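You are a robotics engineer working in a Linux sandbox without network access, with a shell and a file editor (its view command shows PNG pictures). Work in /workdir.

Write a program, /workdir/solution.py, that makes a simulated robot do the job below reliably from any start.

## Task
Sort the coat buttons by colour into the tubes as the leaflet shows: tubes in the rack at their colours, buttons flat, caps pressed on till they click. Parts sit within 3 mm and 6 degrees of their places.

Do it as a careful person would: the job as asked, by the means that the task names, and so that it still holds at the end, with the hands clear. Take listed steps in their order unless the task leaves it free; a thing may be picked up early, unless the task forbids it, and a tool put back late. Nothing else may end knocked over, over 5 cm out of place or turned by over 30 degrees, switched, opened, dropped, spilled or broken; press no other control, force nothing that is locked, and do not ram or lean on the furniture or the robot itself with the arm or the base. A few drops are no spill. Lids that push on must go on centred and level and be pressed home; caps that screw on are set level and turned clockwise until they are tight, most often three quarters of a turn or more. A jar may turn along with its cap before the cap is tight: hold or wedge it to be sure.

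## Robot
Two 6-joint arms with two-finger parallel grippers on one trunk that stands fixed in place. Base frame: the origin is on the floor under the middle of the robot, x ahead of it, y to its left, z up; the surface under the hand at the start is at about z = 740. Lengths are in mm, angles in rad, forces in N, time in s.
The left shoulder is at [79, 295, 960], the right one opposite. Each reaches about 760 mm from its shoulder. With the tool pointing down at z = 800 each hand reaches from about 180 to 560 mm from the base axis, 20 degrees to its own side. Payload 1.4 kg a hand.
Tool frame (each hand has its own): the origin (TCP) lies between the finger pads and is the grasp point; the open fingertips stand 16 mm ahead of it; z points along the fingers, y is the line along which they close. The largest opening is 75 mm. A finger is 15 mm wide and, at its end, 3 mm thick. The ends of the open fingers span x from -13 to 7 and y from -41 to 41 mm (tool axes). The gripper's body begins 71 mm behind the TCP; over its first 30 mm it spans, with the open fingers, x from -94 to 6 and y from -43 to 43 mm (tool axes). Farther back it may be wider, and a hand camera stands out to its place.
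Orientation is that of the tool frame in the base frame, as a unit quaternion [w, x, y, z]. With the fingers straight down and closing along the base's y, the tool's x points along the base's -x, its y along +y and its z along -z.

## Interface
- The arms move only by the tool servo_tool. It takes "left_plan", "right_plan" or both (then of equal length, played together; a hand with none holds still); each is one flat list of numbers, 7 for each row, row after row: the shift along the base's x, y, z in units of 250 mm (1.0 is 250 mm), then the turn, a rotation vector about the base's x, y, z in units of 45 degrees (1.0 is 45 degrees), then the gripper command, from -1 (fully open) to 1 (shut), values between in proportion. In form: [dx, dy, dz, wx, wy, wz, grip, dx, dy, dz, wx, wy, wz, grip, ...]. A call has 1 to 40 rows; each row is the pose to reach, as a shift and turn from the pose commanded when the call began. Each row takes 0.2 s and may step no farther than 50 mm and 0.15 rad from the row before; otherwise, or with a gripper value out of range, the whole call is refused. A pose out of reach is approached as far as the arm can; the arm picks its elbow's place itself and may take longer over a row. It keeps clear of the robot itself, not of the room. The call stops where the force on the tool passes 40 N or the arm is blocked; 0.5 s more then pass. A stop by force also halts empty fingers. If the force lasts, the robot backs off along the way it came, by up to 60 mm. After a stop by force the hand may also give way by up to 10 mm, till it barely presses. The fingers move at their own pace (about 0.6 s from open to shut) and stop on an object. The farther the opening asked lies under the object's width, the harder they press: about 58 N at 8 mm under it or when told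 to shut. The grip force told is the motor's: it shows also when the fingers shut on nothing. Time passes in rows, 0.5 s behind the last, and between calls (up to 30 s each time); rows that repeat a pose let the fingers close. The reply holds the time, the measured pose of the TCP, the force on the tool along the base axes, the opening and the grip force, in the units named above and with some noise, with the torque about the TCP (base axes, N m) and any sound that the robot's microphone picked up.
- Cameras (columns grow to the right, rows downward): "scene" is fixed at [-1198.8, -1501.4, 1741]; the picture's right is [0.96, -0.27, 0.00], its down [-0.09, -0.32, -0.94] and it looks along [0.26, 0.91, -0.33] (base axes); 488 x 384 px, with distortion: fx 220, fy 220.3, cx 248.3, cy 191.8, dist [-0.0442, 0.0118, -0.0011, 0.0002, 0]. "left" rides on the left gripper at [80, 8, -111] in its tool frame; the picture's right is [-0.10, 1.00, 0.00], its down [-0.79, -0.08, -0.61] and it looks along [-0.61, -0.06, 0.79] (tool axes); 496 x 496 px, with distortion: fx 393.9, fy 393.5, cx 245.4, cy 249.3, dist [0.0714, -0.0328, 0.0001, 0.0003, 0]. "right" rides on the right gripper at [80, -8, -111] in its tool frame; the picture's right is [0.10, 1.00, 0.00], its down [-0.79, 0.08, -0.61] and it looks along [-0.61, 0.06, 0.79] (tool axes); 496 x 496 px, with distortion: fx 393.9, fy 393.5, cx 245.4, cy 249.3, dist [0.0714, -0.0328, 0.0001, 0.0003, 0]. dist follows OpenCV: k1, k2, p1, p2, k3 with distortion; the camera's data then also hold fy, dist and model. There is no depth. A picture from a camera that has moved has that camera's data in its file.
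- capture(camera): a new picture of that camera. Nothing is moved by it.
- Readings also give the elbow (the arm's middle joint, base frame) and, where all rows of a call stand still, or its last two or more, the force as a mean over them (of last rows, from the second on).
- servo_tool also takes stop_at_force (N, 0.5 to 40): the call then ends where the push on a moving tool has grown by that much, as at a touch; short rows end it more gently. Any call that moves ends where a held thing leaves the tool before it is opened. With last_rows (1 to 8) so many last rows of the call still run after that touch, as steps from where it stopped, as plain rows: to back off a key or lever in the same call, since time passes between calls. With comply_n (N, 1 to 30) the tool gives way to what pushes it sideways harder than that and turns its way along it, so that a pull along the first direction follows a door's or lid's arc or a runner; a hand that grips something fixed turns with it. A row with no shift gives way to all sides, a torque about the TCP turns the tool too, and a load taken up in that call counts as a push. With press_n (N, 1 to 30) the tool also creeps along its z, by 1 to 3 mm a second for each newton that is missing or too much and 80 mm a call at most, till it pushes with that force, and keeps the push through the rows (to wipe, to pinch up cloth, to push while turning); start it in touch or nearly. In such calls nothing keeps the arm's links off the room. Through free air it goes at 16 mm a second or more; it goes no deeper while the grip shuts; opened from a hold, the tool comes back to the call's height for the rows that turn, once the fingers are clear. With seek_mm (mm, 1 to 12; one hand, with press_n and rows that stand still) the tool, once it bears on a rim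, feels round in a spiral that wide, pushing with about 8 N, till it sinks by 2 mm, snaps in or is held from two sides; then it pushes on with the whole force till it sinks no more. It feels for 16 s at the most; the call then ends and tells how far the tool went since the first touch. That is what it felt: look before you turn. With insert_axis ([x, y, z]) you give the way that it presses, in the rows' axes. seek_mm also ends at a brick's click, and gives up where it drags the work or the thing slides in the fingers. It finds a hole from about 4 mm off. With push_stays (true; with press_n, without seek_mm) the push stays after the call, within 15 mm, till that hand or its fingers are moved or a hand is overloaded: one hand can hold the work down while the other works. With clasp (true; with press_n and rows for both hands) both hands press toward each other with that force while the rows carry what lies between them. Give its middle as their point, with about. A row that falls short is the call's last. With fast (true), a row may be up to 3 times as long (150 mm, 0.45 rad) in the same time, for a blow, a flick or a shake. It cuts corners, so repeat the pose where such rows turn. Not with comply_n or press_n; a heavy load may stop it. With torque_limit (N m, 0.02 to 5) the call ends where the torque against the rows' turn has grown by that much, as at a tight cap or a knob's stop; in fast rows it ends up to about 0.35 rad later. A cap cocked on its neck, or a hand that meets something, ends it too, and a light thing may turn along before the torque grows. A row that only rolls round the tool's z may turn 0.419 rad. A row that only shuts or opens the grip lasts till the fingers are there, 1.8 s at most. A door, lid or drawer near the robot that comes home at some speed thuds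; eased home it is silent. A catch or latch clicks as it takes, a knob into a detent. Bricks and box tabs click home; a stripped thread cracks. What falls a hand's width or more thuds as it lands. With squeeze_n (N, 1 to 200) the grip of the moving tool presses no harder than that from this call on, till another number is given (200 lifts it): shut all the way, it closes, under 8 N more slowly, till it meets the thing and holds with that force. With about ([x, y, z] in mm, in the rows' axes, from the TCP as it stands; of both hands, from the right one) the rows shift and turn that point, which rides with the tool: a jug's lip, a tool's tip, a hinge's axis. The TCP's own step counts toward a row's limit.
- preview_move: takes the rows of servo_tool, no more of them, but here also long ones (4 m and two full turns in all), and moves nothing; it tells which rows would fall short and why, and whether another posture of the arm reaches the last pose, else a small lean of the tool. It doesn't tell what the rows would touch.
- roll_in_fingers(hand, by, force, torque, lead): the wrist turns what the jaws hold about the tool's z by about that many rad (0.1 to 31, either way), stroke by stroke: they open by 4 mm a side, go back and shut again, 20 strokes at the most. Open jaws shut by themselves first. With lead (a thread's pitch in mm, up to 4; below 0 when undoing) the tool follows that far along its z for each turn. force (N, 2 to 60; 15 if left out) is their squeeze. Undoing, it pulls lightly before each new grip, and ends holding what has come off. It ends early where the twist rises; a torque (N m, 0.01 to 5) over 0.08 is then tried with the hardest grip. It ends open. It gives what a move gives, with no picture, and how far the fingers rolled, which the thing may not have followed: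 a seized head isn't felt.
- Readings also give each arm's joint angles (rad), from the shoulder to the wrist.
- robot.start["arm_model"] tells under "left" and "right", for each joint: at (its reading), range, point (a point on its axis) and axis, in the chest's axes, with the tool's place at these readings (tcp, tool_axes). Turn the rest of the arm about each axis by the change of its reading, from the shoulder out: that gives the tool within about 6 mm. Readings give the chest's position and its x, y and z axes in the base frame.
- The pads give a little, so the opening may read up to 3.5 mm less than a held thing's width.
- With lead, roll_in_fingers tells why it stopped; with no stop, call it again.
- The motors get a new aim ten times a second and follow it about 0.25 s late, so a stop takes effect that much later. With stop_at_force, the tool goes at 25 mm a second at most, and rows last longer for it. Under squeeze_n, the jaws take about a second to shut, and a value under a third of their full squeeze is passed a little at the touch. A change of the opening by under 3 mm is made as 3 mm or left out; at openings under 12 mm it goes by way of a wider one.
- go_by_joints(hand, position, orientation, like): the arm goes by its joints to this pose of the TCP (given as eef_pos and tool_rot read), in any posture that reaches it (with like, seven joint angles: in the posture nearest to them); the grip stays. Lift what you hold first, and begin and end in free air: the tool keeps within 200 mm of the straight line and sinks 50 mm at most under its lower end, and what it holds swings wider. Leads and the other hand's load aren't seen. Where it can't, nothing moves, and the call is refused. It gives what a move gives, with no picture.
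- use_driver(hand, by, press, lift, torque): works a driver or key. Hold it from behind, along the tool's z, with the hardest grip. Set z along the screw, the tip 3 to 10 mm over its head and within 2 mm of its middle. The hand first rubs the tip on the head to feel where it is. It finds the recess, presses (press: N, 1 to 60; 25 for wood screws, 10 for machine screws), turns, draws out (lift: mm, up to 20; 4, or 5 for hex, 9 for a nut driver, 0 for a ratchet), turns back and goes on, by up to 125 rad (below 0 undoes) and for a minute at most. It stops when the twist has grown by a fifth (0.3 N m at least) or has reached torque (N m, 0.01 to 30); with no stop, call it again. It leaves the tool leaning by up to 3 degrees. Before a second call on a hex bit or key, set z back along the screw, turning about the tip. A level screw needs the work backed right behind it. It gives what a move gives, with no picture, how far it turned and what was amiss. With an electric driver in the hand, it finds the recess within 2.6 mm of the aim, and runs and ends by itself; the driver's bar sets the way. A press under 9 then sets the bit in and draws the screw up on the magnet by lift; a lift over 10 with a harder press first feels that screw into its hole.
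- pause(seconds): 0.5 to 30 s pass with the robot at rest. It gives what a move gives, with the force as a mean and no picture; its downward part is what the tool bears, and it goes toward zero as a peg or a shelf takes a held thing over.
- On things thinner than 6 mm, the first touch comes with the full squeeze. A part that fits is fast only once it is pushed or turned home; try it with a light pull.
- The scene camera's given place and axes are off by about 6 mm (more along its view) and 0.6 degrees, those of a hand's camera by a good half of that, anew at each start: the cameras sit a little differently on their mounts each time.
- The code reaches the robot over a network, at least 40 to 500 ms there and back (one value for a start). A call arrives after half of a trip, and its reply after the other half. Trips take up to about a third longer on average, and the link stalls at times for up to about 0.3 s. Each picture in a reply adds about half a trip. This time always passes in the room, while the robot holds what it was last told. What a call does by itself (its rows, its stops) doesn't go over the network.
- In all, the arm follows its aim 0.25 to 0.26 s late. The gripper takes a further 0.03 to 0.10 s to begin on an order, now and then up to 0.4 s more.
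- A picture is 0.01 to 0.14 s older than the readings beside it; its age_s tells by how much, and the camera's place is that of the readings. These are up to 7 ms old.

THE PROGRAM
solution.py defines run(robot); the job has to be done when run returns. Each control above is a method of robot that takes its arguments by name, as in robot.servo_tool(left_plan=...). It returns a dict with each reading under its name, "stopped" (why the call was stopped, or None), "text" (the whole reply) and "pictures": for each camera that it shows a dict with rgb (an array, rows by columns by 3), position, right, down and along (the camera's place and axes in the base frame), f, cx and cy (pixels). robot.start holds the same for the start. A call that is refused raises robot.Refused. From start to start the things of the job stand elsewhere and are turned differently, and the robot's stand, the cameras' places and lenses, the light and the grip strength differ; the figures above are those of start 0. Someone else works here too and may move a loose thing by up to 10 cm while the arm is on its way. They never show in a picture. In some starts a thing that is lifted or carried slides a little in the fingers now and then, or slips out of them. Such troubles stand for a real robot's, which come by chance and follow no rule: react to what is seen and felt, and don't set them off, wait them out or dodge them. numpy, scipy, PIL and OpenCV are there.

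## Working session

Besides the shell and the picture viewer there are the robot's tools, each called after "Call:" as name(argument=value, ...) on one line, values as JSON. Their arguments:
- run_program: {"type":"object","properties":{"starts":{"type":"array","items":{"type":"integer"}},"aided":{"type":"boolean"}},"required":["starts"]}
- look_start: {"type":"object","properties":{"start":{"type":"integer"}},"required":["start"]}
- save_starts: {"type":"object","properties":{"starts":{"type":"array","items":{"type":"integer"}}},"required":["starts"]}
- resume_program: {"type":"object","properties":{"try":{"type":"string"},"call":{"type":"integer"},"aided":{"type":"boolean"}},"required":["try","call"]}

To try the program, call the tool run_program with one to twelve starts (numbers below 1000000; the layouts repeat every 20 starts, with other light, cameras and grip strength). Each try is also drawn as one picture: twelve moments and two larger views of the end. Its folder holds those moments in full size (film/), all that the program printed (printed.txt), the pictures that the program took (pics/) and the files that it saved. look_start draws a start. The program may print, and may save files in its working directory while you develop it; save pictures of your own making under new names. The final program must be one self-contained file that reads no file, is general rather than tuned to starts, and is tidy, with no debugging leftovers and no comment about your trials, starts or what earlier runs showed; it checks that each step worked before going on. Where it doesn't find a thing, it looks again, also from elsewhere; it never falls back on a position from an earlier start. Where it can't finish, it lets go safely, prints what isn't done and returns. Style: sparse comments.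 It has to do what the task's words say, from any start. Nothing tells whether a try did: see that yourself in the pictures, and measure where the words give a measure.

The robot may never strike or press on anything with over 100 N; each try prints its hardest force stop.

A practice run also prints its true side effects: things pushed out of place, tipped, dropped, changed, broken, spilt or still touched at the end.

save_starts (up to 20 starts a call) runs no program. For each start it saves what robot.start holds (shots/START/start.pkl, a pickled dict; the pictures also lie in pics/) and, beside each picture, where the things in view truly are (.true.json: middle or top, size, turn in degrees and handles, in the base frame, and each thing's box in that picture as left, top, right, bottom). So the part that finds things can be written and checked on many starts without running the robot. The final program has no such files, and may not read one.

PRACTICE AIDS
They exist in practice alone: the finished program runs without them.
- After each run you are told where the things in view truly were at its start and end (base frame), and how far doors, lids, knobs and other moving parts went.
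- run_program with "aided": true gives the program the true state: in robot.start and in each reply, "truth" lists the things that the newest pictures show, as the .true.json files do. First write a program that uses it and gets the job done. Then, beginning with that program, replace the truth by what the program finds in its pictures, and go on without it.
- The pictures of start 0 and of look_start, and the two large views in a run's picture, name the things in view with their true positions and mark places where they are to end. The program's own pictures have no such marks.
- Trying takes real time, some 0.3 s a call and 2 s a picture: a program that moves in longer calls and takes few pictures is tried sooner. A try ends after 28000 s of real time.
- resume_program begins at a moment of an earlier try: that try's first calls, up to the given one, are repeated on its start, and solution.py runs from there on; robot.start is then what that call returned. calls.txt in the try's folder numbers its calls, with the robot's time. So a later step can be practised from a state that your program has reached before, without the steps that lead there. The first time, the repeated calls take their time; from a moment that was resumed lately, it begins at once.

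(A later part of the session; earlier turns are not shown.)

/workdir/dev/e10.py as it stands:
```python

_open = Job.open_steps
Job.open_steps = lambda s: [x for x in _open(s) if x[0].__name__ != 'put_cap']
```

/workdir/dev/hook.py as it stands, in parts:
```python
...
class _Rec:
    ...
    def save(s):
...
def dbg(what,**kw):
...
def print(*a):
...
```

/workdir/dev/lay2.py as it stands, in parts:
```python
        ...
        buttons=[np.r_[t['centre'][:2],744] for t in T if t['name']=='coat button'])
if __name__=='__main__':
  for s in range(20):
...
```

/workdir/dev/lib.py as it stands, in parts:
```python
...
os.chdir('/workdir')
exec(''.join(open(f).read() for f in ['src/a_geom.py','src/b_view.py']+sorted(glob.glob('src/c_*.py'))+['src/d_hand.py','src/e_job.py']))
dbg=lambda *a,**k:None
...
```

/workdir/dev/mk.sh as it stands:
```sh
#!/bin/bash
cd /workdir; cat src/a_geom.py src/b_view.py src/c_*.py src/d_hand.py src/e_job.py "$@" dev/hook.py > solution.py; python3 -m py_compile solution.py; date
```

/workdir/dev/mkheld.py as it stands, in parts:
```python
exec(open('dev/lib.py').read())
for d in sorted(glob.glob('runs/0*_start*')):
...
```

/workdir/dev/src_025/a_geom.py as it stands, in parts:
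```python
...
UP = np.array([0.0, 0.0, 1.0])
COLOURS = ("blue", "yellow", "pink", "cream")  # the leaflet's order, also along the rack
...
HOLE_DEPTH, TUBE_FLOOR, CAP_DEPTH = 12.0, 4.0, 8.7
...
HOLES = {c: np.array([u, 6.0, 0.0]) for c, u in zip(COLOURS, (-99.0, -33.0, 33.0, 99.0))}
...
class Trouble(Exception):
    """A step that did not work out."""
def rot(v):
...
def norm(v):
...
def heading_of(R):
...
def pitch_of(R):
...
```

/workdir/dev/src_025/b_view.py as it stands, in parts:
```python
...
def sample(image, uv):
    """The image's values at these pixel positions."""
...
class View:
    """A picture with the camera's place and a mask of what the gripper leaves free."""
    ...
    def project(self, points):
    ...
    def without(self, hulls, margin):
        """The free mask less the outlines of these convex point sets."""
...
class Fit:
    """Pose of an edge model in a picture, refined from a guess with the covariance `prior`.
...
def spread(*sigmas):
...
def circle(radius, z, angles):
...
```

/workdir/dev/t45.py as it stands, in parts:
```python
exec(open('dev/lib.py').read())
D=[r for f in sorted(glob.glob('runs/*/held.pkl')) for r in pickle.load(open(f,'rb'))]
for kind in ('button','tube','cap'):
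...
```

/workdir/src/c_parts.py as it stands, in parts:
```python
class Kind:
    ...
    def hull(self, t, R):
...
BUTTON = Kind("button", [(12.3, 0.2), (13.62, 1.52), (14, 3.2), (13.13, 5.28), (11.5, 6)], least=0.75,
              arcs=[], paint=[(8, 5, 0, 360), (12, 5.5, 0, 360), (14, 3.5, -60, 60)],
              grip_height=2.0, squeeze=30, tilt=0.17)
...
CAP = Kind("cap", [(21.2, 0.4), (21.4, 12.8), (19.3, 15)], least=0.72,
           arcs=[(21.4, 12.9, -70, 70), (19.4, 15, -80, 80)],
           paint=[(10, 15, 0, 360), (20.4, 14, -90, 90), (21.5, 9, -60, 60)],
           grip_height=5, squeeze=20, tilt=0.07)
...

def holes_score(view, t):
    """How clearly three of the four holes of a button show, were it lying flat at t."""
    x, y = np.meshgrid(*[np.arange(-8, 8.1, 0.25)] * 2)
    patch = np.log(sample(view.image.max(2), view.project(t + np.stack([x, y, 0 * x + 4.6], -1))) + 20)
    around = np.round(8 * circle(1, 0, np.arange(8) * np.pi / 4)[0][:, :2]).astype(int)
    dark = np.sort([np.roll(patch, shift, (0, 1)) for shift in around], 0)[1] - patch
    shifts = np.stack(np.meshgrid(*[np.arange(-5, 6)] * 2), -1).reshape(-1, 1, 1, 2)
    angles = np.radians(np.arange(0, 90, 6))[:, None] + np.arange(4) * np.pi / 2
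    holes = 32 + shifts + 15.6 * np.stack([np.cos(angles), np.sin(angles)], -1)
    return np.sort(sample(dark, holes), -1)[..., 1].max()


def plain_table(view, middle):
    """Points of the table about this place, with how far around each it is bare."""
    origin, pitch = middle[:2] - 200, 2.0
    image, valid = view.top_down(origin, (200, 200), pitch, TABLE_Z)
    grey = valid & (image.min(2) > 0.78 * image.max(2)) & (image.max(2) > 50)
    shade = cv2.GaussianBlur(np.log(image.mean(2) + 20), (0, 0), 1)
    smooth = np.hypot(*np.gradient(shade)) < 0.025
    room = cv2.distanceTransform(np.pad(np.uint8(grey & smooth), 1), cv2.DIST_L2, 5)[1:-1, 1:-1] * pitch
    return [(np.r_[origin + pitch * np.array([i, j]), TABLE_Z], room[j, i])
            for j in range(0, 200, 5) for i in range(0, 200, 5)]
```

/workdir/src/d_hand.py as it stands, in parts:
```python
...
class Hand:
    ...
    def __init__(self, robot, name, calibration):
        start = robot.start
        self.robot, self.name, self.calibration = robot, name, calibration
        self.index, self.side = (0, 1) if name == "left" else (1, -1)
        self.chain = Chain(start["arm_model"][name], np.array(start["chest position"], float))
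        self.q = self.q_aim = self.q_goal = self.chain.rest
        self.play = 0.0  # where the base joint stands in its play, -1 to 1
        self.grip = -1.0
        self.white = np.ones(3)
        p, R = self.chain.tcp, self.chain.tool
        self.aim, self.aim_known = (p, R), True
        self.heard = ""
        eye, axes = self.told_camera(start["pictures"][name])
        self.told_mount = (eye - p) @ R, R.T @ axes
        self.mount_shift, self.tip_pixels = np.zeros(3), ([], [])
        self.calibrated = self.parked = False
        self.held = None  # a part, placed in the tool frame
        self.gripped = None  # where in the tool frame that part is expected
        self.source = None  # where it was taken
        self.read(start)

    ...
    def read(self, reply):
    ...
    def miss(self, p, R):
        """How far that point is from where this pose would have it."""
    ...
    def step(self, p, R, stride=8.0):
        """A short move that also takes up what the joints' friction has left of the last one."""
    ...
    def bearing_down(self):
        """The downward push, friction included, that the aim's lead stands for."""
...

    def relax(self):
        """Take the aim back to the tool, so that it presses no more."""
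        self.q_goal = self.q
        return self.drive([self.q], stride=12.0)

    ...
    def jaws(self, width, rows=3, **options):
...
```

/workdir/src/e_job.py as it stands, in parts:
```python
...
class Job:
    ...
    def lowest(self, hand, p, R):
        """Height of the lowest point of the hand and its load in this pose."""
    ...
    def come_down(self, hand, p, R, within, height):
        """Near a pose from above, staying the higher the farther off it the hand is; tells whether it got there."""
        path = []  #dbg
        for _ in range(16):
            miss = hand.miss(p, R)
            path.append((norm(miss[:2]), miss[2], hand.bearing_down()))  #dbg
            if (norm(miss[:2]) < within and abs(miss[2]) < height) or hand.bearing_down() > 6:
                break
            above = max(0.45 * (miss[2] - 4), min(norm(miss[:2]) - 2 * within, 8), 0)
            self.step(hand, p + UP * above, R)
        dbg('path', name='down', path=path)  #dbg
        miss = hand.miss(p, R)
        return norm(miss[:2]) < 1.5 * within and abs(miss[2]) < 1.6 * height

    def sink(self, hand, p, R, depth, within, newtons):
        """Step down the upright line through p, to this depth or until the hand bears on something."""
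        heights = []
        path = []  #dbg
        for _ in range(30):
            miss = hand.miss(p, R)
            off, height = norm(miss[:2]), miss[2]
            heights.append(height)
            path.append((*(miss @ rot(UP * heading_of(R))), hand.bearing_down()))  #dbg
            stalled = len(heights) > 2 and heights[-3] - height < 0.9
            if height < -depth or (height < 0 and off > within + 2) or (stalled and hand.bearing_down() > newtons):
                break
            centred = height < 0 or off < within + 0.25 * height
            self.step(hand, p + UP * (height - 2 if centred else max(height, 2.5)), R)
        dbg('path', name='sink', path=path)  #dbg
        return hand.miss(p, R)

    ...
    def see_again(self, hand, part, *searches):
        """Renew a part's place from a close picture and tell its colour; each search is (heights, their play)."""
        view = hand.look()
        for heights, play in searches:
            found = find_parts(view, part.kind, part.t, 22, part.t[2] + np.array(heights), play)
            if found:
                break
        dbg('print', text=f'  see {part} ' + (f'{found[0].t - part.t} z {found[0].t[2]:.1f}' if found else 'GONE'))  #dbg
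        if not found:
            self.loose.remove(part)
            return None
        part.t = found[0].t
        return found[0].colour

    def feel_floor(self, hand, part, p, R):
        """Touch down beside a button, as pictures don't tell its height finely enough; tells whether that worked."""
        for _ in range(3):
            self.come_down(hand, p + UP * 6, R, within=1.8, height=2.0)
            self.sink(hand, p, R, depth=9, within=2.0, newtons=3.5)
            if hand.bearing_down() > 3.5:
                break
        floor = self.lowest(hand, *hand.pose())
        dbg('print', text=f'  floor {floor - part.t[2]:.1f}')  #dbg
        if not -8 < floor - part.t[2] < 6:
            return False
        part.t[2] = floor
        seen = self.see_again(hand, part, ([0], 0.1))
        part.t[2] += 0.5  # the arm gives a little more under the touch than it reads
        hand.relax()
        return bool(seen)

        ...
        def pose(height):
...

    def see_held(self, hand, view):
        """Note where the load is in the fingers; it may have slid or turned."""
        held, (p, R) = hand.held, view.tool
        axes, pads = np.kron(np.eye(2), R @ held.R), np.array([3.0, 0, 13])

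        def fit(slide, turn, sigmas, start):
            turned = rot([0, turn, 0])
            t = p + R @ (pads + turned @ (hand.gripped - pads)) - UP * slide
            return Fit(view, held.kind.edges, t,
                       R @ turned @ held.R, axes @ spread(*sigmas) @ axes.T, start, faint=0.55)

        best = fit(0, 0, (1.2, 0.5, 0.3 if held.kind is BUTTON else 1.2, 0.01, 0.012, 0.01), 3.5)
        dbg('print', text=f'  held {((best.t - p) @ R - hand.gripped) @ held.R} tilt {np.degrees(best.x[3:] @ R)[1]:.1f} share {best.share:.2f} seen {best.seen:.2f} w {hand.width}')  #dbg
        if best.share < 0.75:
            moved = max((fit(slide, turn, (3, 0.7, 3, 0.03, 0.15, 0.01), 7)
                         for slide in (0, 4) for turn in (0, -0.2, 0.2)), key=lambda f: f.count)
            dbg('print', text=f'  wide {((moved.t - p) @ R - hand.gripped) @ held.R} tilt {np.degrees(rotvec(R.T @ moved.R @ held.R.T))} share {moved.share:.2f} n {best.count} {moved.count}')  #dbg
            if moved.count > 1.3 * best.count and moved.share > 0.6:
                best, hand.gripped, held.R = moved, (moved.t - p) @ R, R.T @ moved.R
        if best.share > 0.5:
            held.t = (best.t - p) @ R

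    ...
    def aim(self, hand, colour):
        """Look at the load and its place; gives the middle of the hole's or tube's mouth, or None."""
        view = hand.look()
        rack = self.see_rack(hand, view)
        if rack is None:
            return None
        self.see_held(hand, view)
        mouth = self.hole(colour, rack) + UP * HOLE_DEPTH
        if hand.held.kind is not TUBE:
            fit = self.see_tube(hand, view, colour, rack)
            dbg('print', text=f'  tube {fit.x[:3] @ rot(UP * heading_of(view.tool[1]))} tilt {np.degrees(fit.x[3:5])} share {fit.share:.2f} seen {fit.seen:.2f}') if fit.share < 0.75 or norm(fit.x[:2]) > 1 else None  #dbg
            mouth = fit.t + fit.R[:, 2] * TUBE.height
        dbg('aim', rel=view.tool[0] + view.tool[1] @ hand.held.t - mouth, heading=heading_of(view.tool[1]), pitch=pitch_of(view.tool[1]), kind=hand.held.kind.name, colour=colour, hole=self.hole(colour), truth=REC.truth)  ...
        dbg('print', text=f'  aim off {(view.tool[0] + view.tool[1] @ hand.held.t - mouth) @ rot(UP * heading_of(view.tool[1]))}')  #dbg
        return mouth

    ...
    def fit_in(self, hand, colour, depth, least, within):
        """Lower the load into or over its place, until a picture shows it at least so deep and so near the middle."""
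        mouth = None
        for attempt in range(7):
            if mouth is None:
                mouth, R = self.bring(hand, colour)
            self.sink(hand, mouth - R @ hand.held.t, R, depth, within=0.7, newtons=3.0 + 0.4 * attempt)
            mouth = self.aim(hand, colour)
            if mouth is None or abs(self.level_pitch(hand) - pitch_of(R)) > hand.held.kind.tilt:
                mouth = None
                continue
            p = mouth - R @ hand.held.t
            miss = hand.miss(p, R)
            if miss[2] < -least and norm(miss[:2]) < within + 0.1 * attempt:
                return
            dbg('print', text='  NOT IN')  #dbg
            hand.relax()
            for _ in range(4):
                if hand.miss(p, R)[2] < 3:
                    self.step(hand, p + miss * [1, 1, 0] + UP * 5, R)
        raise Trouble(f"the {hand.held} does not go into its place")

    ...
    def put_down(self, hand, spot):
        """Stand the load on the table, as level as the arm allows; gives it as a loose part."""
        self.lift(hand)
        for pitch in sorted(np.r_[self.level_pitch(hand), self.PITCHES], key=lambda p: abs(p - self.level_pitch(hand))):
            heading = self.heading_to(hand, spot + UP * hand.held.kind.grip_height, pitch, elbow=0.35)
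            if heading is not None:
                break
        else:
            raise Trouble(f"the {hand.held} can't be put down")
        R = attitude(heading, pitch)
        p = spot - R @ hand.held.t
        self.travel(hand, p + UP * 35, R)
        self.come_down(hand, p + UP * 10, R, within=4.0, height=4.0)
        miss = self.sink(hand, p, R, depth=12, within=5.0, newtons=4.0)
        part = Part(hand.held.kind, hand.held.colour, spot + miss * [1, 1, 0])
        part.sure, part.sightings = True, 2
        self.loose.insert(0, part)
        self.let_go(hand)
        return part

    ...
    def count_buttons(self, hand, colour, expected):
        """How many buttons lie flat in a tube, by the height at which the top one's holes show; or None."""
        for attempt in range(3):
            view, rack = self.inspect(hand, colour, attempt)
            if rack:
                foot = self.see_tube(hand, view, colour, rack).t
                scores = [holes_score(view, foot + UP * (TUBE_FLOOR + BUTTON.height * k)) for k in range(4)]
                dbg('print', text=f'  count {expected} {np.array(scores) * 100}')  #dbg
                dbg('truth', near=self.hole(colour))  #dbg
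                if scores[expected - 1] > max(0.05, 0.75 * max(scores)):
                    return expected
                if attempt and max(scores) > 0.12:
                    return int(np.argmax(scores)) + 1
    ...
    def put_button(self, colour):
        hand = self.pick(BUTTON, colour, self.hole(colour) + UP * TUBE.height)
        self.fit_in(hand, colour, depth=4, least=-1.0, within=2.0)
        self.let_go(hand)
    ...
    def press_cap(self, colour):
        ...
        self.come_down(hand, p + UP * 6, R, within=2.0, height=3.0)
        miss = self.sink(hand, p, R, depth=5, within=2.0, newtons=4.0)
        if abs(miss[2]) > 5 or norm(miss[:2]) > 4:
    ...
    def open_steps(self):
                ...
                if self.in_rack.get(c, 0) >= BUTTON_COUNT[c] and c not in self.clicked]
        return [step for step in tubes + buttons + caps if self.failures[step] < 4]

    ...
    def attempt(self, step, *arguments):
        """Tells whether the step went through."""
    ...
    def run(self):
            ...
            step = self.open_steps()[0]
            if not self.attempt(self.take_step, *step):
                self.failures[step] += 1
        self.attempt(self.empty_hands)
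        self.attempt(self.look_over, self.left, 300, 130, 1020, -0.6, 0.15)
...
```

```bash
cd /workdir && cat > dev/t46.py <<'EOF'
exec(open('dev/lib.py').read())
D=[r for f in sorted(glob.glob('runs/*/held.pkl')) for r in pickle.load(open(f,'rb')) if r['kind']=='button']
def mk(r):
    n=r['n']; pic=dict(r['pic']); pic['rgb']=cv2.imdecode(pic['rgb'],1); v=View(pic,n['white']); v.p,v.R,v.tool=n['p'],n['R'],n['tool']
    v.free=np.unpackbits(n['free'])[:496*496].reshape(496,496); return v
def fit(v,r,dx,turn,sig,start):
    p,R=v.tool; axes=np.kron(np.eye(2),R@r['R']); turned=rot([0,turn,0]); mid=r['gripped']+r['R']@[dx,0,3.2]
    return Fit(v,BUTTON.edges,p+R@(mid-turned@r['R']@[0,0,3.2]),R@turned@r['R'],axes@spread(*sig)@axes.T,start,faint=.55)
def hole_x(v,r):
    p,R=v.tool; L=R@r['R']; t=p+R@r['gripped']
    x,y=np.meshgrid(np.arange(-18,18.1,.25),np.arange(-8,8.1,.25))
    patch=np.log(sample(v.image.max(2),v.project(t+np.stack([x,y,0*x+4.6],-1)@L.T))+20)
    around=np.round(8*circle(1,0,np.arange(8)*np.pi/4)[0][:,:2]).astype(int)
    dark=np.sort([np.roll(patch,s,(0,1)) for s in around],0)[1]-patch
    sh=np.stack(np.meshgrid(np.arange(-40,41),np.arange(-4,5)),-1).reshape(-1,1,1,2)
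    ang=np.radians(np.arange(0,90,4))[:,None]+np.arange(4)*np.pi/2
    S=np.sort(sample(dark,[72,32]+sh+15.6*np.stack([np.cos(ang),np.sin(ang)],-1)),-1)
    S=(S[...,:3].mean(-1)).max(1); i=S.argmax(); return sh[i,0,0]/4,S[i]
if __name__=='__main__':
  out=[]
  for r in D:
    v=mk(r); p,R=v.tool; rel=lambda f:((f.t+f.R[:,2]*3.2-p)@R-r['gripped'])@r['R']-UP*3.2
    a=fit(v,r,0,0,(1.2,.5,.3,.01,.012,.01),3.5)
    b=max((fit(v,r,dx,0,(1.5,.5,.1,.01,.012,.01),2.5) for dx in (0,-2,2,-4,4,-7,7)),key=lambda f:f.count)
    h,s=hole_x(v,r); c=fit(v,r,h[0],0,(.7,.5,.1,.01,.012,.01),1.7); d=fit(v,r,h[0],0,(.7,.5,.1,.01,.15,.01),2.5)
    out.append((((r['true']-r['gripped'])@r['R'])[0],r['tilt'],rel(a)[0],a.share,rel(b)[0],b.share,h[0],s,rel(c)[0],c.share,rel(d)[0],d.share,np.degrees(d.x[3:]@R[:,1]),COLOURS.index(r['colour'])))
  A=np.array(out); np.save('dev/t46.npy',A); lv=A[:,1]<3
  for name,i in (('plain',2),('multi',4),('holes',6),('holes+fit',8),('h+tilt',10)):
    e=A[lv,i]-A[lv,0]; print(name,'mean %.2f sd %.2f'%(e.mean(),e.std()),'n>2',(abs(e-e.mean())>2).sum(),'of',lv.sum(),'q',np.percentile(A[lv,i+1],[1,10,50]))
  print('fit-holes',np.percentile((A[:,8]-A[:,6])[lv],[1,10,50,90,99]),'multi-holes',np.percentile((A[:,4]-A[:,6])[lv],[1,10,50,90,99]))
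  print('tilt est level',np.percentile(A[lv,12],[1,10,50,90,99])); print(A[~lv][:,[1,12,9,11]].round(2).tolist())
EOF
time python3 dev/t46.py
```

```text
plain mean 0.04 sd 1.38 n>2 37 of 617 q [0.27 0.62 0.93]
multi mean 0.06 sd 1.64 n>2 52 of 617 q [0.56 0.71 0.94]
holes mean -0.42 sd 1.08 n>2 29 of 617 q [0.08 0.15 0.26]
holes+fit mean 0.19 sd 1.04 n>2 26 of 617 q [0.29 0.64 0.92]
h+tilt mean 0.06 sd 1.07 n>2 26 of 617 q [0.54 0.74 0.94]
fit-holes [-0.45  0.12  0.6   1.12  1.4 ] multi-holes [-8.62  0.15  0.7   1.37  2.24]
tilt est level [-8.3  -4.7  -0.68  1.63  3.74]
[[3.0, -0.02, 1.0, 1.0], [7.0, -0.14, 0.98, 0.97], [6.0, -0.71, 1.0, 0.98], [4.0, -0.38, 1.0, 1.0], [5.0, -0.67, 1.0, 1.0], [4.0, 2.12, 0.4, 0.87], [4.0, 1.77, 0.77, 0.84], [3.0, 2.23, 0.4, 0.89], [3.0, 1.81, 0.43, 0.84], [4.0, -2.89, 0.63, 0.95], [4.0, -3.14, 0.68, 0.98], [8.0, -4.0, 0.63, 0.95], [10.0, -12.37, 0.68, 0.92], [9.0, -0.17, 1.0, 1.0], [9.0, -4.01, 0.69, 0.97], [9.0, -4.37, 0.64, 0.98], [4.0, -3.44, 0.63, 1.0], [5.0, -11.75, 0.76, 0.73], [4.0, -1.93, 0.73, 0.79], [3.0, -4.18, 0.39, 0.86], [3.0, 0.2, 0.98, 0.98], [3.0, -4.29, 1.0, 0.54], [3.0, 0.31, 0.98, 1.0], [3.0, 0.29, 1.0, 1.0], [3.0, -0.2, 1.0, 1.0], [6.0, 5.38, 0.72, 0.92], [7.0, -1.33, 0.77, 0.86], [3.0, 1.36, 0.64, 0.7], [13.0, -3.34, 0.75, 0.9], [13.0, -2.22, 0.85, 1.0], [13.0, -2.5, 0.89, 0.98], [12.0, 0.55, 1.0, 1.0], [10.0, -0.6, 0.98, 1.0], [9.0, -1.18, 0.98, 0.98], [10.0, -4.31, 0.86, 0.75], [3.0, 2.69, 0.59, 0.56], [14.0, -3.32, 0.67, 0.92], [14.0, -3.07, 0.68, 0.94], [4.0, -2.64, 0.66, 0.89], [4.0, -3.63, 0.61, 0.87], [4.0, -5.01, 0.56, 0.97]]
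real	0m37.823s
user	0m37.897s
sys	0m0.112s
```

```bash
cd /workdir && cat > dev/t47.py <<'EOF'
__name__='x'; exec(open('dev/t46.py').read())
out=[];runs=[]
for r in D:
    if r['rel'][2]>9 or r['tilt']>3: continue
    v=mk(r); p,R=v.tool; H=rot(UP*heading_of(R)); t,Q=r['n']['rack']
    load=[BUTTON.hull(p+R@r['n']['held'][2],R@r['R'])]
    hid=load+[CAP.hull(t+Q@HOLES[c]+UP*(z-12),Q) for c in COLOURS for z in (12,25)]
    f=Fit(v,rack_model,t,Q,spread(2,2,1.2,.008,.008,.009),start=5,free=v.without(hid,3))
    hole=f.t+f.R@HOLES[r['colour']]-UP*12
    g=Fit(v,seated_tube_edges,hole,f.R,spread(.7,.7,.4,.015,.015,.001),start=2.5,free=v.without(load,2)); mouth=g.t+g.R[:,2]*38
    true=(p+R@r['true']-r['hole']-UP*38)@H
    h,s=hole_x(v,r); c=fit(v,r,h[0]+.6,0,(.7,.5,.1,.01,.012,.01),1.7); hb=p+R@(r['gripped']+r['R']@[h[0],h[1],0])
    out.append((*true,*((c.t-mouth)@H),*((hb-mouth)@H),*((c.t-hole-f.R[:,2]*38)@H),s,c.share,np.degrees(pitch_of(R)),g.x[2],(f.t-t)[2])); runs.append(r['run'])
A=np.array(out); runs=np.array(runs); pickle.dump((A,runs),open('dev/t47.pkl','wb'))
for name,i in (('fit',3),('holes',6),('fit-rack',9)):
    e=A[:,i:i+3]-A[:,:3]; print(name,len(e),'mean',e.mean(0),'sd',e.std(0),'n>1.5',(abs(e[:,0]-e[:,0].mean())>1.5).sum(),'corr',np.corrcoef(e[:,0],e[:,2])[0,1].round(2))
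e=A[:,3:6]-A[:,:3]
for run in sorted(set(runs)): s=runs==run; print(run,s.sum(),e[s].mean(0),e[s].std(0),'pitch %.0f'%A[s,14].mean(),'tube dz %.2f'%A[s,15].mean())
EOF
python3 dev/t47.py
```

```text
fit 411 mean [ 0.39 -0.   -0.08] sd [0.73 0.46 0.62] n>1.5 13 corr -0.63
holes 411 mean [-0.37 -0.01 -0.1 ] sd [0.79 0.49 0.62] n>1.5 17 corr -0.65
fit-rack 411 mean [ 0.26 -0.05 -0.1 ] sd [0.85 0.56 0.63] n>1.5 34 corr -0.5
023_start10 53 [ 0.95 -0.09 -0.33] [0.51 0.49 0.38] pitch 16 tube dz -0.01
023_start14 18 [ 0.75 -0.25 -0.1 ] [0.47 0.36 0.46] pitch 5 tube dz 0.04
023_start3 68 [ 0.27 -0.1  -0.19] [0.61 0.48 0.51] pitch 11 tube dz -0.04
023_start6 26 [ 0.77  0.05 -0.28] [0.63 0.35 0.51] pitch 13 tube dz -0.08
024_start11 9 [1.05 0.08 0.11] [0.64 0.49 0.44] pitch 14 tube dz -0.03
024_start8 4 [ 0.43 -0.17  0.42] [0.31 0.33 0.27] pitch 0 tube dz 0.01
024_start9 22 [-0.3   0.15  0.48] [1.08 0.45 0.43] pitch 13 tube dz -0.02
025_start20 29 [ 0.01 -0.01  0.23] [0.51 0.52 0.42] pitch 16 tube dz 0.01
025_start21 22 [ 0.27  0.25 -0.19] [0.46 0.38 0.47] pitch 1 tube dz 0.03
025_start22 19 [-0.07 -0.    0.37] [0.41 0.3  0.4 ] pitch 14 tube dz -0.04
025_start27 16 [ 0.5   0.02 -0.41] [0.32 0.45 0.43] pitch 0 tube dz 0.02
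025_start33 15 [ 0.77  0.13 -0.87] [1.1  0.52 1.23] pitch 8 tube dz 0.01
026_start23 23 [-0.05 -0.01  0.32] [0.71 0.52 0.7 ] pitch 9 tube dz 0.01
026_start25 20 [0.2  0.14 0.2 ] [0.41 0.44 0.37] pitch 10 tube dz -0.02
026_start26 21 [-0.11 -0.18  0.37] [0.48 0.31 0.49] pitch 11 tube dz -0.03
026_start27 23 [ 0.86 -0.12 -0.7 ] [0.56 0.35 0.5 ] pitch 0 tube dz 0.04
026_start28 14 [ 0.55  0.56 -0.15] [0.75 0.25 0.39] pitch 1 tube dz 0.00
026_start29 9 [ 0.24 -0.08  0.04] [0.37 0.17 0.38] pitch 5 tube dz -0.02
```

```bash
cd /workdir && grep -B7 "was missed" runs/026_start23/dbg.txt | cut -c1-150; for f in runs/026*/dbg.txt; do awk '/ pick /{k=$4} /grip miss/ && k=="button"{gsub(/[\[\]]/," "); print $6, $8}' $f; done | sort -n | awk '{printf "%s/%s ", $1,$2}'; echo; grep -B12 -A3 "out of reach" runs/026_start26/dbg.txt | cut -c1-200
```

```text
[642] pick pink button left pitch 5 swing 0.0
[645]   see pink button [ 6.9 -9.0 -2.4] z 741.4
[649]   see pink button [-0.5  0.4  1.2] z 742.6
[661]     sink 6.6 4.2 0.7 1.9 1.5 0.2 0.5 -0.4 -0.6 -0.5 -0.5 | xy [0.9 0.5] worst [2.1 1.2] N 3.8
[661]   floor -0.8
[662]   see pink button [ 0.2 -0.7  0.0] z 741.8
[666]   grip miss [1.9 0.1 4.0] width 0.0
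[667] PRINT Trouble: the pink button was missed
--
[723] pick cream button left pitch 0 swing 0.0
[726]   see cream button [ 1.7 -2.4 -2.6] z 741.1
[730]   see cream button [-0.9 -0.7  1.3] z 742.3
[738]     sink 6.5 4.2 1.6 1.9 2.3 2.3 2.2 1.9 | xy [0.5 0.7] worst [0.0 0.0] N 3.6
[738]   floor 1.9
[739]   see cream button [-1.1  0.8 -0.0] z 744.2
[748]   grip miss [0.5 0.3 0.8] width 0.0
[749] PRINT Trouble: the cream button was missed
-1.5/26.2 -0.8/26.9 -0.6/26.8 -0.5/26.3 -0.5/26.5 -0.5/26.6 -0.5/26.6 -0.5/26.7 -0.5/26.7 -0.4/26.6 -0.4/26.6 -0.3/26.2 -0.3/26.4 -0.3/26.6 -0.3/26.6 -0.3/26.8 -0.2/26.6 -0.1/26.4 -0.1/26.7 -0.0/26.5 -0.0/26.6 0.1/26.7 0.1/26.7 0.2/26.4 0.2/26.5 0.2/26.6 0.2/26.6 0.2/26.6 0.2/26.7 0.3/26.3 0.3/26.5 0.3/26.6 0.3/26.6 0.3/26.6 0.3/26.8 0.4/26.3 0.4/26.4 0.4/26.6 0.5/26.4 0.5/26.5 0.5/26.6 0.5/26.7 0.5/26.7 0.6/26.4 0.6/26.5 0.6/26.5 0.6/26.6 0.6/26.6 0.7/26.5 0.7/26.6 0.7/26.6 0.7/26.6 0.7/26.8 0.8/0.0 0.8/26.2 0.8/26.5 0.8/26.6 0.8/26.6 0.8/26.6 0.8/26.6 0.9/26.6 1.0/26.5 1.2/26.7 1.3/26.2 1.4/26.5 1.6/26.6 1.7/26.4 3.0/26.5 4.0/0.0 
[13] mount [-1.2  0.2  3.0] miss 0.04 n [4, 6]
[17]   rack n 406 share 0.85 dt [377.9 -98.1   1.3] dr [ -0.1   1.0 -28.0]
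[38] mount [ 2.3 -1.0  0.3] miss 0.15 n [3, 3]
[42]   rack n 567 share 0.93 dt [-11.3 -12.2  -0.5] dr [-1.5  2.7 -3.5]
[44]   rack n 529 share 0.91 dt [ 1.0  1.9 -1.7] dr [ 0.6  0.6 -0.2]
[64] loose yet4 439 -326, blt4 578 -363, crt4 508 -344, pic2 421 -395, blc3 492 -414, crc3 560 -432, yec2 629 -450, pit2 650 -382, crc1 449 -328
[66] pick blue tube right pitch 16 swing 0.0
[69]   see blue tube [ 27.2 -16.5  -0.1] z 743.8
[74]     down n 6 low -4.5 end [0.3 2.0 0.6] maxN 2.8
[75]   see blue tube [ 4.6 -0.7  0.6] z 744.4
[75] PRINT Trouble: a pose is out of reach
[77] pick blue tube right pitch 23 swing 0.0
[81]   see blue tube [-3.5 -0.3 -1.2] z 743.2
[85]   see blue tube [-0.5  0.6 -0.1] z 743.1
```

```bash
cd /workdir && python3 - <<'EOF'
def sub(f,a,b):
    s=open(f).read(); assert s.count(a)==1,(f,a,s.count(a)); open(f,'w').write(s.replace(a,b))
f='src/c_parts.py'
s=open(f).read()
i=s.index('def holes_score'); j=s.index('def plain_table')
s=s[:i]+'''def find_holes(view, t, R=np.eye(3), reach=(1.25, 1.25)):
    """How clearly three of the four holes show of a button that lies about t, and where it lies by them."""
    pitch, ring = 0.25, 3.9
    steps = np.round(np.array(reach) / pitch).astype(int)
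    x, y = np.meshgrid(*[np.arange(-n - 28, n + 29) * pitch for n in steps])
    patch = np.log(sample(view.image.max(2), view.project(t + np.stack([x, y, 0 * x + 4.3], -1) @ R.T)) + 20)
    around = np.round(8 * circle(1, 0, np.arange(8) * np.pi / 4)[0][:, :2]).astype(int)
    dark = np.sort([np.roll(patch, shift, (0, 1)) for shift in around], 0)[1] - patch
    shifts = np.stack(np.meshgrid(*[np.arange(-n, n + 1) for n in steps]), -1).reshape(-1, 1, 1, 2)
    angles = np.radians(np.arange(0, 90, 5))[:, None] + np.arange(4) * np.pi / 2
    holes = steps + 28 + shifts + ring / pitch * np.stack([np.cos(angles), np.sin(angles)], -1)
    depths = np.sort(sample(dark, holes), -1)
    best = depths[..., :3].mean(-1).max(1).argmax()
    return depths[..., 1].max(), t + R @ np.r_[shifts[best, 0, 0] * pitch, 0]


'''+s[j:]
open(f,'w').write(s)
f='src/e_job.py'
sub(f,'scores = [holes_score(view, foot + UP * (TUBE_FLOOR + BUTTON.height * k)) for k in range(4)]','scores = [find_holes(view, foot + UP * (TUBE_FLOOR + BUTTON.height * k))[0] for k in range(4)]')
sub(f,'''    def see_held(self, hand, view):
        """Note where the load is in the fingers; it may have slid or turned."""
''','''    def see_held_button(self, hand, view):
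        """Note how far a button has rolled along the fingers' ends; its height in them is known from the touch."""
        held, (p, R) = hand.held, view.tool
        score, t = find_holes(view, p + R @ hand.gripped, R @ held.R, reach=(9, 1))
        axes = np.kron(np.eye(2), R @ held.R)
        fit = Fit(view, BUTTON.edges, t if score > 0.06 else p + R @ held.t, R @ held.R,
                  axes @ spread(0.3 if score > 0.06 else 1.5, 0.5, 0.05, 0.01, 0.01, 0.01) @ axes.T, 1.7, faint=0.55)
        dbg('print', text=f'  held {((fit.t - p) @ R - hand.gripped) @ held.R} holes {score:.2f} {((t - fit.t) @ R @ held.R)[0]:.1f} share {fit.share:.2f}')  #dbg
        held.t = (fit.t - p) @ R

    def see_held(self, hand, view):
        """Note where a tube or cap is in the fingers; it may have slid or turned."""
''')
sub(f,"best = fit(0, 0, (1.2, 0.5, 0.3 if held.kind is BUTTON else 1.2, 0.01, 0.012, 0.01), 3.5)","best = fit(0, 0, (1.2, 0.5, 1.2, 0.01, 0.012, 0.01), 3.5)")
sub(f,'''        self.see_held(hand, view)
''','''        (self.see_held_button if hand.held.kind is BUTTON else self.see_held)(hand, view)
''')
sub(f,"if miss[2] < -least and norm(miss[:2]) < within + 0.1 * attempt:","if miss[2] < 0.25 * attempt - least and norm(miss[:2]) < within + 0.1 * attempt:")
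sub(f,"self.fit_in(hand, colour, depth=4, least=-1.0, within=2.0)","self.fit_in(hand, colour, depth=4, least=0.9, within=1.7)")
sub(f,'''        for _ in range(3):
            self.come_down(hand, p + UP * 6, R, within=1.8, height=2.0)
            self.sink(hand, p, R, depth=9, within=2.0, newtons=3.5)
            if hand.bearing_down() > 3.5:
                break
        floor = self.lowest(hand, *hand.pose())
''','''        self.come_down(hand, p + UP * 6, R, within=1.8, height=2.0)
        for newtons in (3.5, 4.5, 5.5):
            self.sink(hand, p, R, depth=9, within=2.0, newtons=newtons)
            floor = self.lowest(hand, *hand.pose())
            if hand.bearing_down() > newtons and floor < part.t[2]:
                break
''')
sub(f,'''        self.loose.remove(part)
        if not -4.5 < hand.width - 2 * kind.radius < 1.5:
            hand.jaws(2 * kind.radius + 12)
            raise Trouble(f"the {part} was missed")
''','''        too_low = kind is BUTTON and hand.miss(*pose(kind.grip_height))[2] < -1.3
        if too_low or not -4.5 < hand.width - 2 * kind.radius < 1.5:
            hand.jaws(2 * kind.radius + 12)
            raise Trouble(f"the {part} was not gripped well")
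        self.loose.remove(part)
''')
sub(f,'''            if (norm(miss[:2]) < within and abs(miss[2]) < height) or hand.bearing_down() > 6:
                break
''','''            if (norm(miss[:2]) < within and abs(miss[2]) < height) or hand.bearing_down() > 6:
                break
''')
sub(f,'''            if not self.attempt(self.take_step, *step):
                self.failures[step] += 1
''','''            self.failures[step] = 0 if self.attempt(self.take_step, *step) else self.failures[step] + 1
''')
sub(f,"if self.failures[step] < 4]","if self.failures[step] < 5]")
EOF
python3 - <<'EOF'
import pickle,numpy as np
log,notes=pickle.load(open('/workdir/runs/026_start23/log.pkl','rb'))
for i in range(658,668):
    n,kw,o=log[i]; pl=kw.get('left_plan'); print(i,n,o.get('t'),o.get('left_eef_pos'),o.get('left_width'),pl and (len(pl)//7,np.round(np.array(pl[-7:-4])*250,1)))
EOF
```

```text
658 servo_tool 634.4 [473.9, 82.4, 761.0] 39.5 (1, array([ 0.4, -1.6, -2. ]))
659 servo_tool 635.2 [473.7, 82.2, 760.8] 39.5 (1, array([-1.3, -0.3, -2. ]))
660 servo_tool 636.0 [473.7, 82.1, 760.9] 39.5 (1, array([-1.,  0., -2.]))
661 servo_tool 636.9 [473.6, 82.1, 760.9] 39.5 (1, array([-1.1, -0. , -1.9]))
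662 capture None None None None
663 servo_tool 638.1 [474.4, 82.9, 761.2] 39.5 (2, array([ 4.5,  1.9, 11.8]))
664 servo_tool 638.9 [473.8, 83.4, 762.3] 39.5 (1, array([ 0.8, -1. ,  4.7]))
665 servo_tool 639.7 [473.1, 83.1, 762.5] 39.5 (1, array([-0.2, -0.7,  1.2]))
666 servo_tool 642.9 [475.0, 81.8, 767.1] 0.0 (6, array([0., 0., 0.]))
667 servo_tool 644.4 [474.9, 81.7, 767.3] 40.0 (3, array([0., 0., 0.]))
```

```bash
cd /workdir && cat > dev/t48.py <<'EOF'
import pickle,numpy as np,sys
for run in sys.argv[1:]:
    log,notes=pickle.load(open(f'/workdir/runs/{run}/log.pkl','rb'))
    L=open(f'/workdir/runs/{run}/dbg.txt').read().split('\n'); fl={int(l[1:l.index(']')]) for l in L if ' floor ' in l}
    aims=[n for n in notes if n['tag']=='aim']
    for n in notes:
        if n['tag']=='path' and n['name']=='sink' and n['call'] in fl:
            nx=[l for l in L if 'grip miss' in l and int(l[1:l.index(']')])>n['call']][0].split('miss')[1]
            print(n['call'],' '.join(f'{r[2]:.1f}/{r[3]:.1f}' for r in n['path'][-8:]),nx.replace('width',''))
EOF
python3 dev/t48.py 026_start23 026_start28
```

```text
245 4.8/0.8 4.4/1.5 2.9/1.5 2.5/2.3 2.4/3.0 2.6/3.7  [-1.8 -0.8 -0.0]  26.5
290 6.6/1.8 5.0/2.0 2.1/1.5 1.3/2.3 1.2/3.3 1.0/4.0  [ 0.1  0.8 -0.5]  26.5
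340 0.3/3.2 0.8/-1.3 1.3/-1.7 1.4/1.8 0.1/2.1 0.1/2.8 -0.0/3.4 -0.1/4.0  [ 2.1 -0.2  0.7]  26.8
383 6.8/2.9 4.1/2.6 1.5/2.4 0.6/2.9 -0.4/3.2 -0.5/4.0 -0.5/4.7  [-0.4  0.5  0.2]  26.5
431 7.1/3.1 4.8/2.9 3.2/3.2 -0.1/2.4 -0.3/3.7 -0.2/5.0  [ 0.2  0.6 -0.3]  26.8
492 1.3/2.0 0.8/2.5 1.7/-1.2 1.3/1.3 1.2/2.0 0.3/2.5 0.1/3.2 0.1/3.9  [ 0.3 -0.7  0.7]  26.5
557 6.2/3.6 3.1/3.1 2.4/3.7 -0.3/3.3 -1.1/4.0 -1.4/4.9 -1.8/5.7  [ 1.2 -0.6  0.3]  26.8
609 6.9/3.3 4.2/2.9 2.1/2.8 -0.2/2.4 -1.4/3.4 -1.5/5.2 -1.5/6.9  [-1.6  1.4  0.8]  26.5
661 1.9/-0.1 1.5/1.5 0.2/-0.0 0.5/1.6 -0.4/2.0 -0.6/2.5 -0.5/3.2 -0.5/3.8  [1.9 0.1 4.0]  0.0
692 5.2/-0.4 4.4/1.4 2.8/2.0 2.6/2.6 1.4/2.8 -0.9/2.7 -0.8/3.4 -0.9/4.0  [-1.0  0.3 -0.6]  26.8
738 6.5/3.0 4.2/2.9 1.6/2.6 1.9/0.6 2.3/0.1 2.3/2.0 2.2/2.9 1.9/3.6  [0.5 0.3 0.8]  0.0
766 5.3/2.0 4.0/2.6 2.3/2.8 2.2/3.8 2.0/4.6  [-1.6  0.9  1.0]  26.5
818 7.3/3.3 4.8/3.1 2.0/2.7 1.1/3.2 -0.3/3.4 -1.3/3.8 -1.2/4.8 -1.4/5.6  [ 1.5 -0.3  1.4]  26.5
237 5.8/1.0 5.0/2.5 4.0/2.8 1.1/2.4 0.6/3.2 0.7/4.4  [1.9 0.1 0.6]  26.4
280 7.5/4.0 5.3/3.6 3.7/4.3 1.9/4.4 1.8/7.0 1.5/9.1  [-1.8 -1.3 -0.1]  26.4
322 7.7/3.3 5.9/3.4 4.2/3.7 1.4/3.1 1.2/5.0 0.9/6.6  [1.9 0.2 0.1]  26.7
364 7.1/2.9 3.8/2.3 1.8/2.4 0.8/2.7 -0.9/2.7 -1.3/3.5 -1.5/4.4  [1.4 0.7 1.7]  26.4
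407 4.5/2.7 2.2/2.3 0.6/2.7 1.7/-2.9 1.1/3.4 -1.4/3.1 -1.8/4.9 -1.9/6.9  [2.0 0.2 1.2]  26.7
454 6.2/3.3 4.6/3.6 2.3/3.4 -0.9/2.7 -1.9/3.2 -2.0/4.3 -2.1/5.4  [ 1.0 -0.6  0.5]  26.7
497 1.6/2.1 1.2/0.5 1.4/1.5 1.3/2.3 0.6/3.0 -1.6/3.1 -2.0/3.9 -2.1/4.8  [-0.2  0.6  0.4]  26.4
550 6.1/1.5 4.9/2.8 2.4/2.3 1.2/3.2 -0.6/3.4 -1.5/4.7 -1.3/7.2  [ 1.0 -0.9  0.2]  26.4
590 6.6/2.5 5.4/3.2 3.0/3.0 0.2/2.4 -1.3/2.8 -1.5/4.3 -1.5/5.8  [0.5 0.3 0.1]  26.7
645 3.1/3.3 0.0/2.6 0.4/-2.6 0.4/1.5 -0.0/2.7 -1.4/3.4 -1.4/4.5 -1.6/5.5  [ 0.4  0.4 -0.3]  26.4
695 7.2/4.0 4.0/2.9 1.0/2.1 -1.2/2.0 -1.6/3.3 -1.8/4.8  [0.7 1.4 0.5]  26.4
```

```bash
cd /workdir && cat > dev/t49.py <<'EOF'
import pickle,numpy as np,sys,glob
for d in sorted(glob.glob('runs/02[56]*')):
    log,notes=pickle.load(open(d+'/log.pkl','rb')); B={'left':[],'right':[]}
    for n in notes:
        if n['tag']=='path' and n['name']=='sink':
            P=np.array(n['path']); h='left' if 'left_plan' in log[n['call']][1] else 'right'
            B[h]+=[P[i,3] for i in range(1,len(P)-1) if P[i,2]-P[i+1,2]>1.0]
    print(d[5:],[(h,np.percentile(b,[50,90,100]).round(1).tolist()) for h,b in B.items() if b])
EOF
python3 dev/t49.py
```

```text
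025_start20 [('left', [1.5, 2.3, 2.7]), ('right', [1.5, 2.2, 3.1])]
025_start21 [('left', [2.4, 3.0, 3.4]), ('right', [2.2, 2.8, 3.1])]
025_start22 [('left', [2.1, 2.9, 3.3]), ('right', [1.3, 2.2, 2.3])]
025_start24 [('left', [2.0, 2.8, 3.3]), ('right', [1.7, 2.4, 2.6])]
025_start25 [('left', [2.4, 3.2, 3.9]), ('right', [2.1, 3.3, 4.1])]
025_start27 [('left', [3.1, 4.3, 5.8]), ('right', [1.9, 3.2, 4.0])]
025_start32 [('left', [2.2, 2.8, 3.2]), ('right', [1.8, 2.6, 2.9])]
025_start33 [('left', [1.9, 2.9, 3.8]), ('right', [1.6, 2.5, 2.8])]
026_start23 [('left', [2.5, 3.2, 3.7]), ('right', [2.9, 3.7, 3.8])]
026_start25 [('left', [2.3, 3.2, 3.7]), ('right', [2.0, 2.7, 3.0])]
026_start26 [('left', [2.0, 2.9, 3.8]), ('right', [2.0, 2.5, 2.7])]
026_start27 [('left', [2.5, 3.0, 3.7]), ('right', [2.1, 3.0, 3.1])]
026_start28 [('left', [2.6, 3.4, 4.3]), ('right', [2.5, 2.9, 3.0])]
026_start29 [('left', [1.9, 2.6, 3.1]), ('right', [1.6, 2.9, 3.2])]
```

```bash
cd /workdir && python3 - <<'EOF'
def sub(f,a,b):
    s=open(f).read(); assert s.count(a)==1,(f,a,s.count(a)); open(f,'w').write(s.replace(a,b))
f='src/d_hand.py'
sub(f,'''        self.grip = -1.0
''','''        self.grip = -1.0
        self.drags = [2.2]  # pushes at which the hand still sank through free air
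''')
sub(f,'''    def relax(self):''','''    def touch(self):
        """The downward push beyond what friction takes."""
        return self.bearing_down() - np.median(self.drags[-25:])

    def relax(self):''')
f='src/e_job.py'
sub(f,"(stalled and hand.bearing_down() > newtons):","(stalled and hand.touch() > newtons):")
sub(f,'''            centred = height < 0 or off < within + 0.25 * height
            self.step(hand, p + UP * (height - 2 if centred else max(height, 2.5)), R)
''','''            centred, push = height < 0 or off < within + 0.25 * height, hand.bearing_down()
            self.step(hand, p + UP * (height - 2 if centred else max(height, 2.5)), R)
            if hand.miss(p, R)[2] < height - 1:
                hand.drags.append(push)
''')
sub(f,'''        self.come_down(hand, p + UP * 6, R, within=1.8, height=2.0)
        for newtons in (3.5, 4.5, 5.5):
            self.sink(hand, p, R, depth=9, within=2.0, newtons=newtons)
            floor = self.lowest(hand, *hand.pose())
            if hand.bearing_down() > newtons and floor < part.t[2]:
                break
''','''        for _ in range(3):
            self.come_down(hand, p + UP * 6, R, within=1.8, height=2.0)
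            self.sink(hand, p, R, depth=9, within=2.0, newtons=2.0)
            if hand.touch() > 2.0:
                break
        floor = self.lowest(hand, *hand.pose())
''')
sub(f,"newtons=3.0 + 0.4 * attempt","newtons=1.5 + 0.3 * attempt")
sub(f,"depth=12, within=5.0, newtons=4.0","depth=12, within=5.0, newtons=2.0")
sub(f,"depth=5, within=2.0, newtons=4.0","depth=5, within=2.0, newtons=2.0")
sub(f,"or hand.bearing_down() > 6:","or hand.touch() > 4:")
EOF
dev/mk.sh dev/e10.py
```

```text
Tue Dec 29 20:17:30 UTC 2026
```

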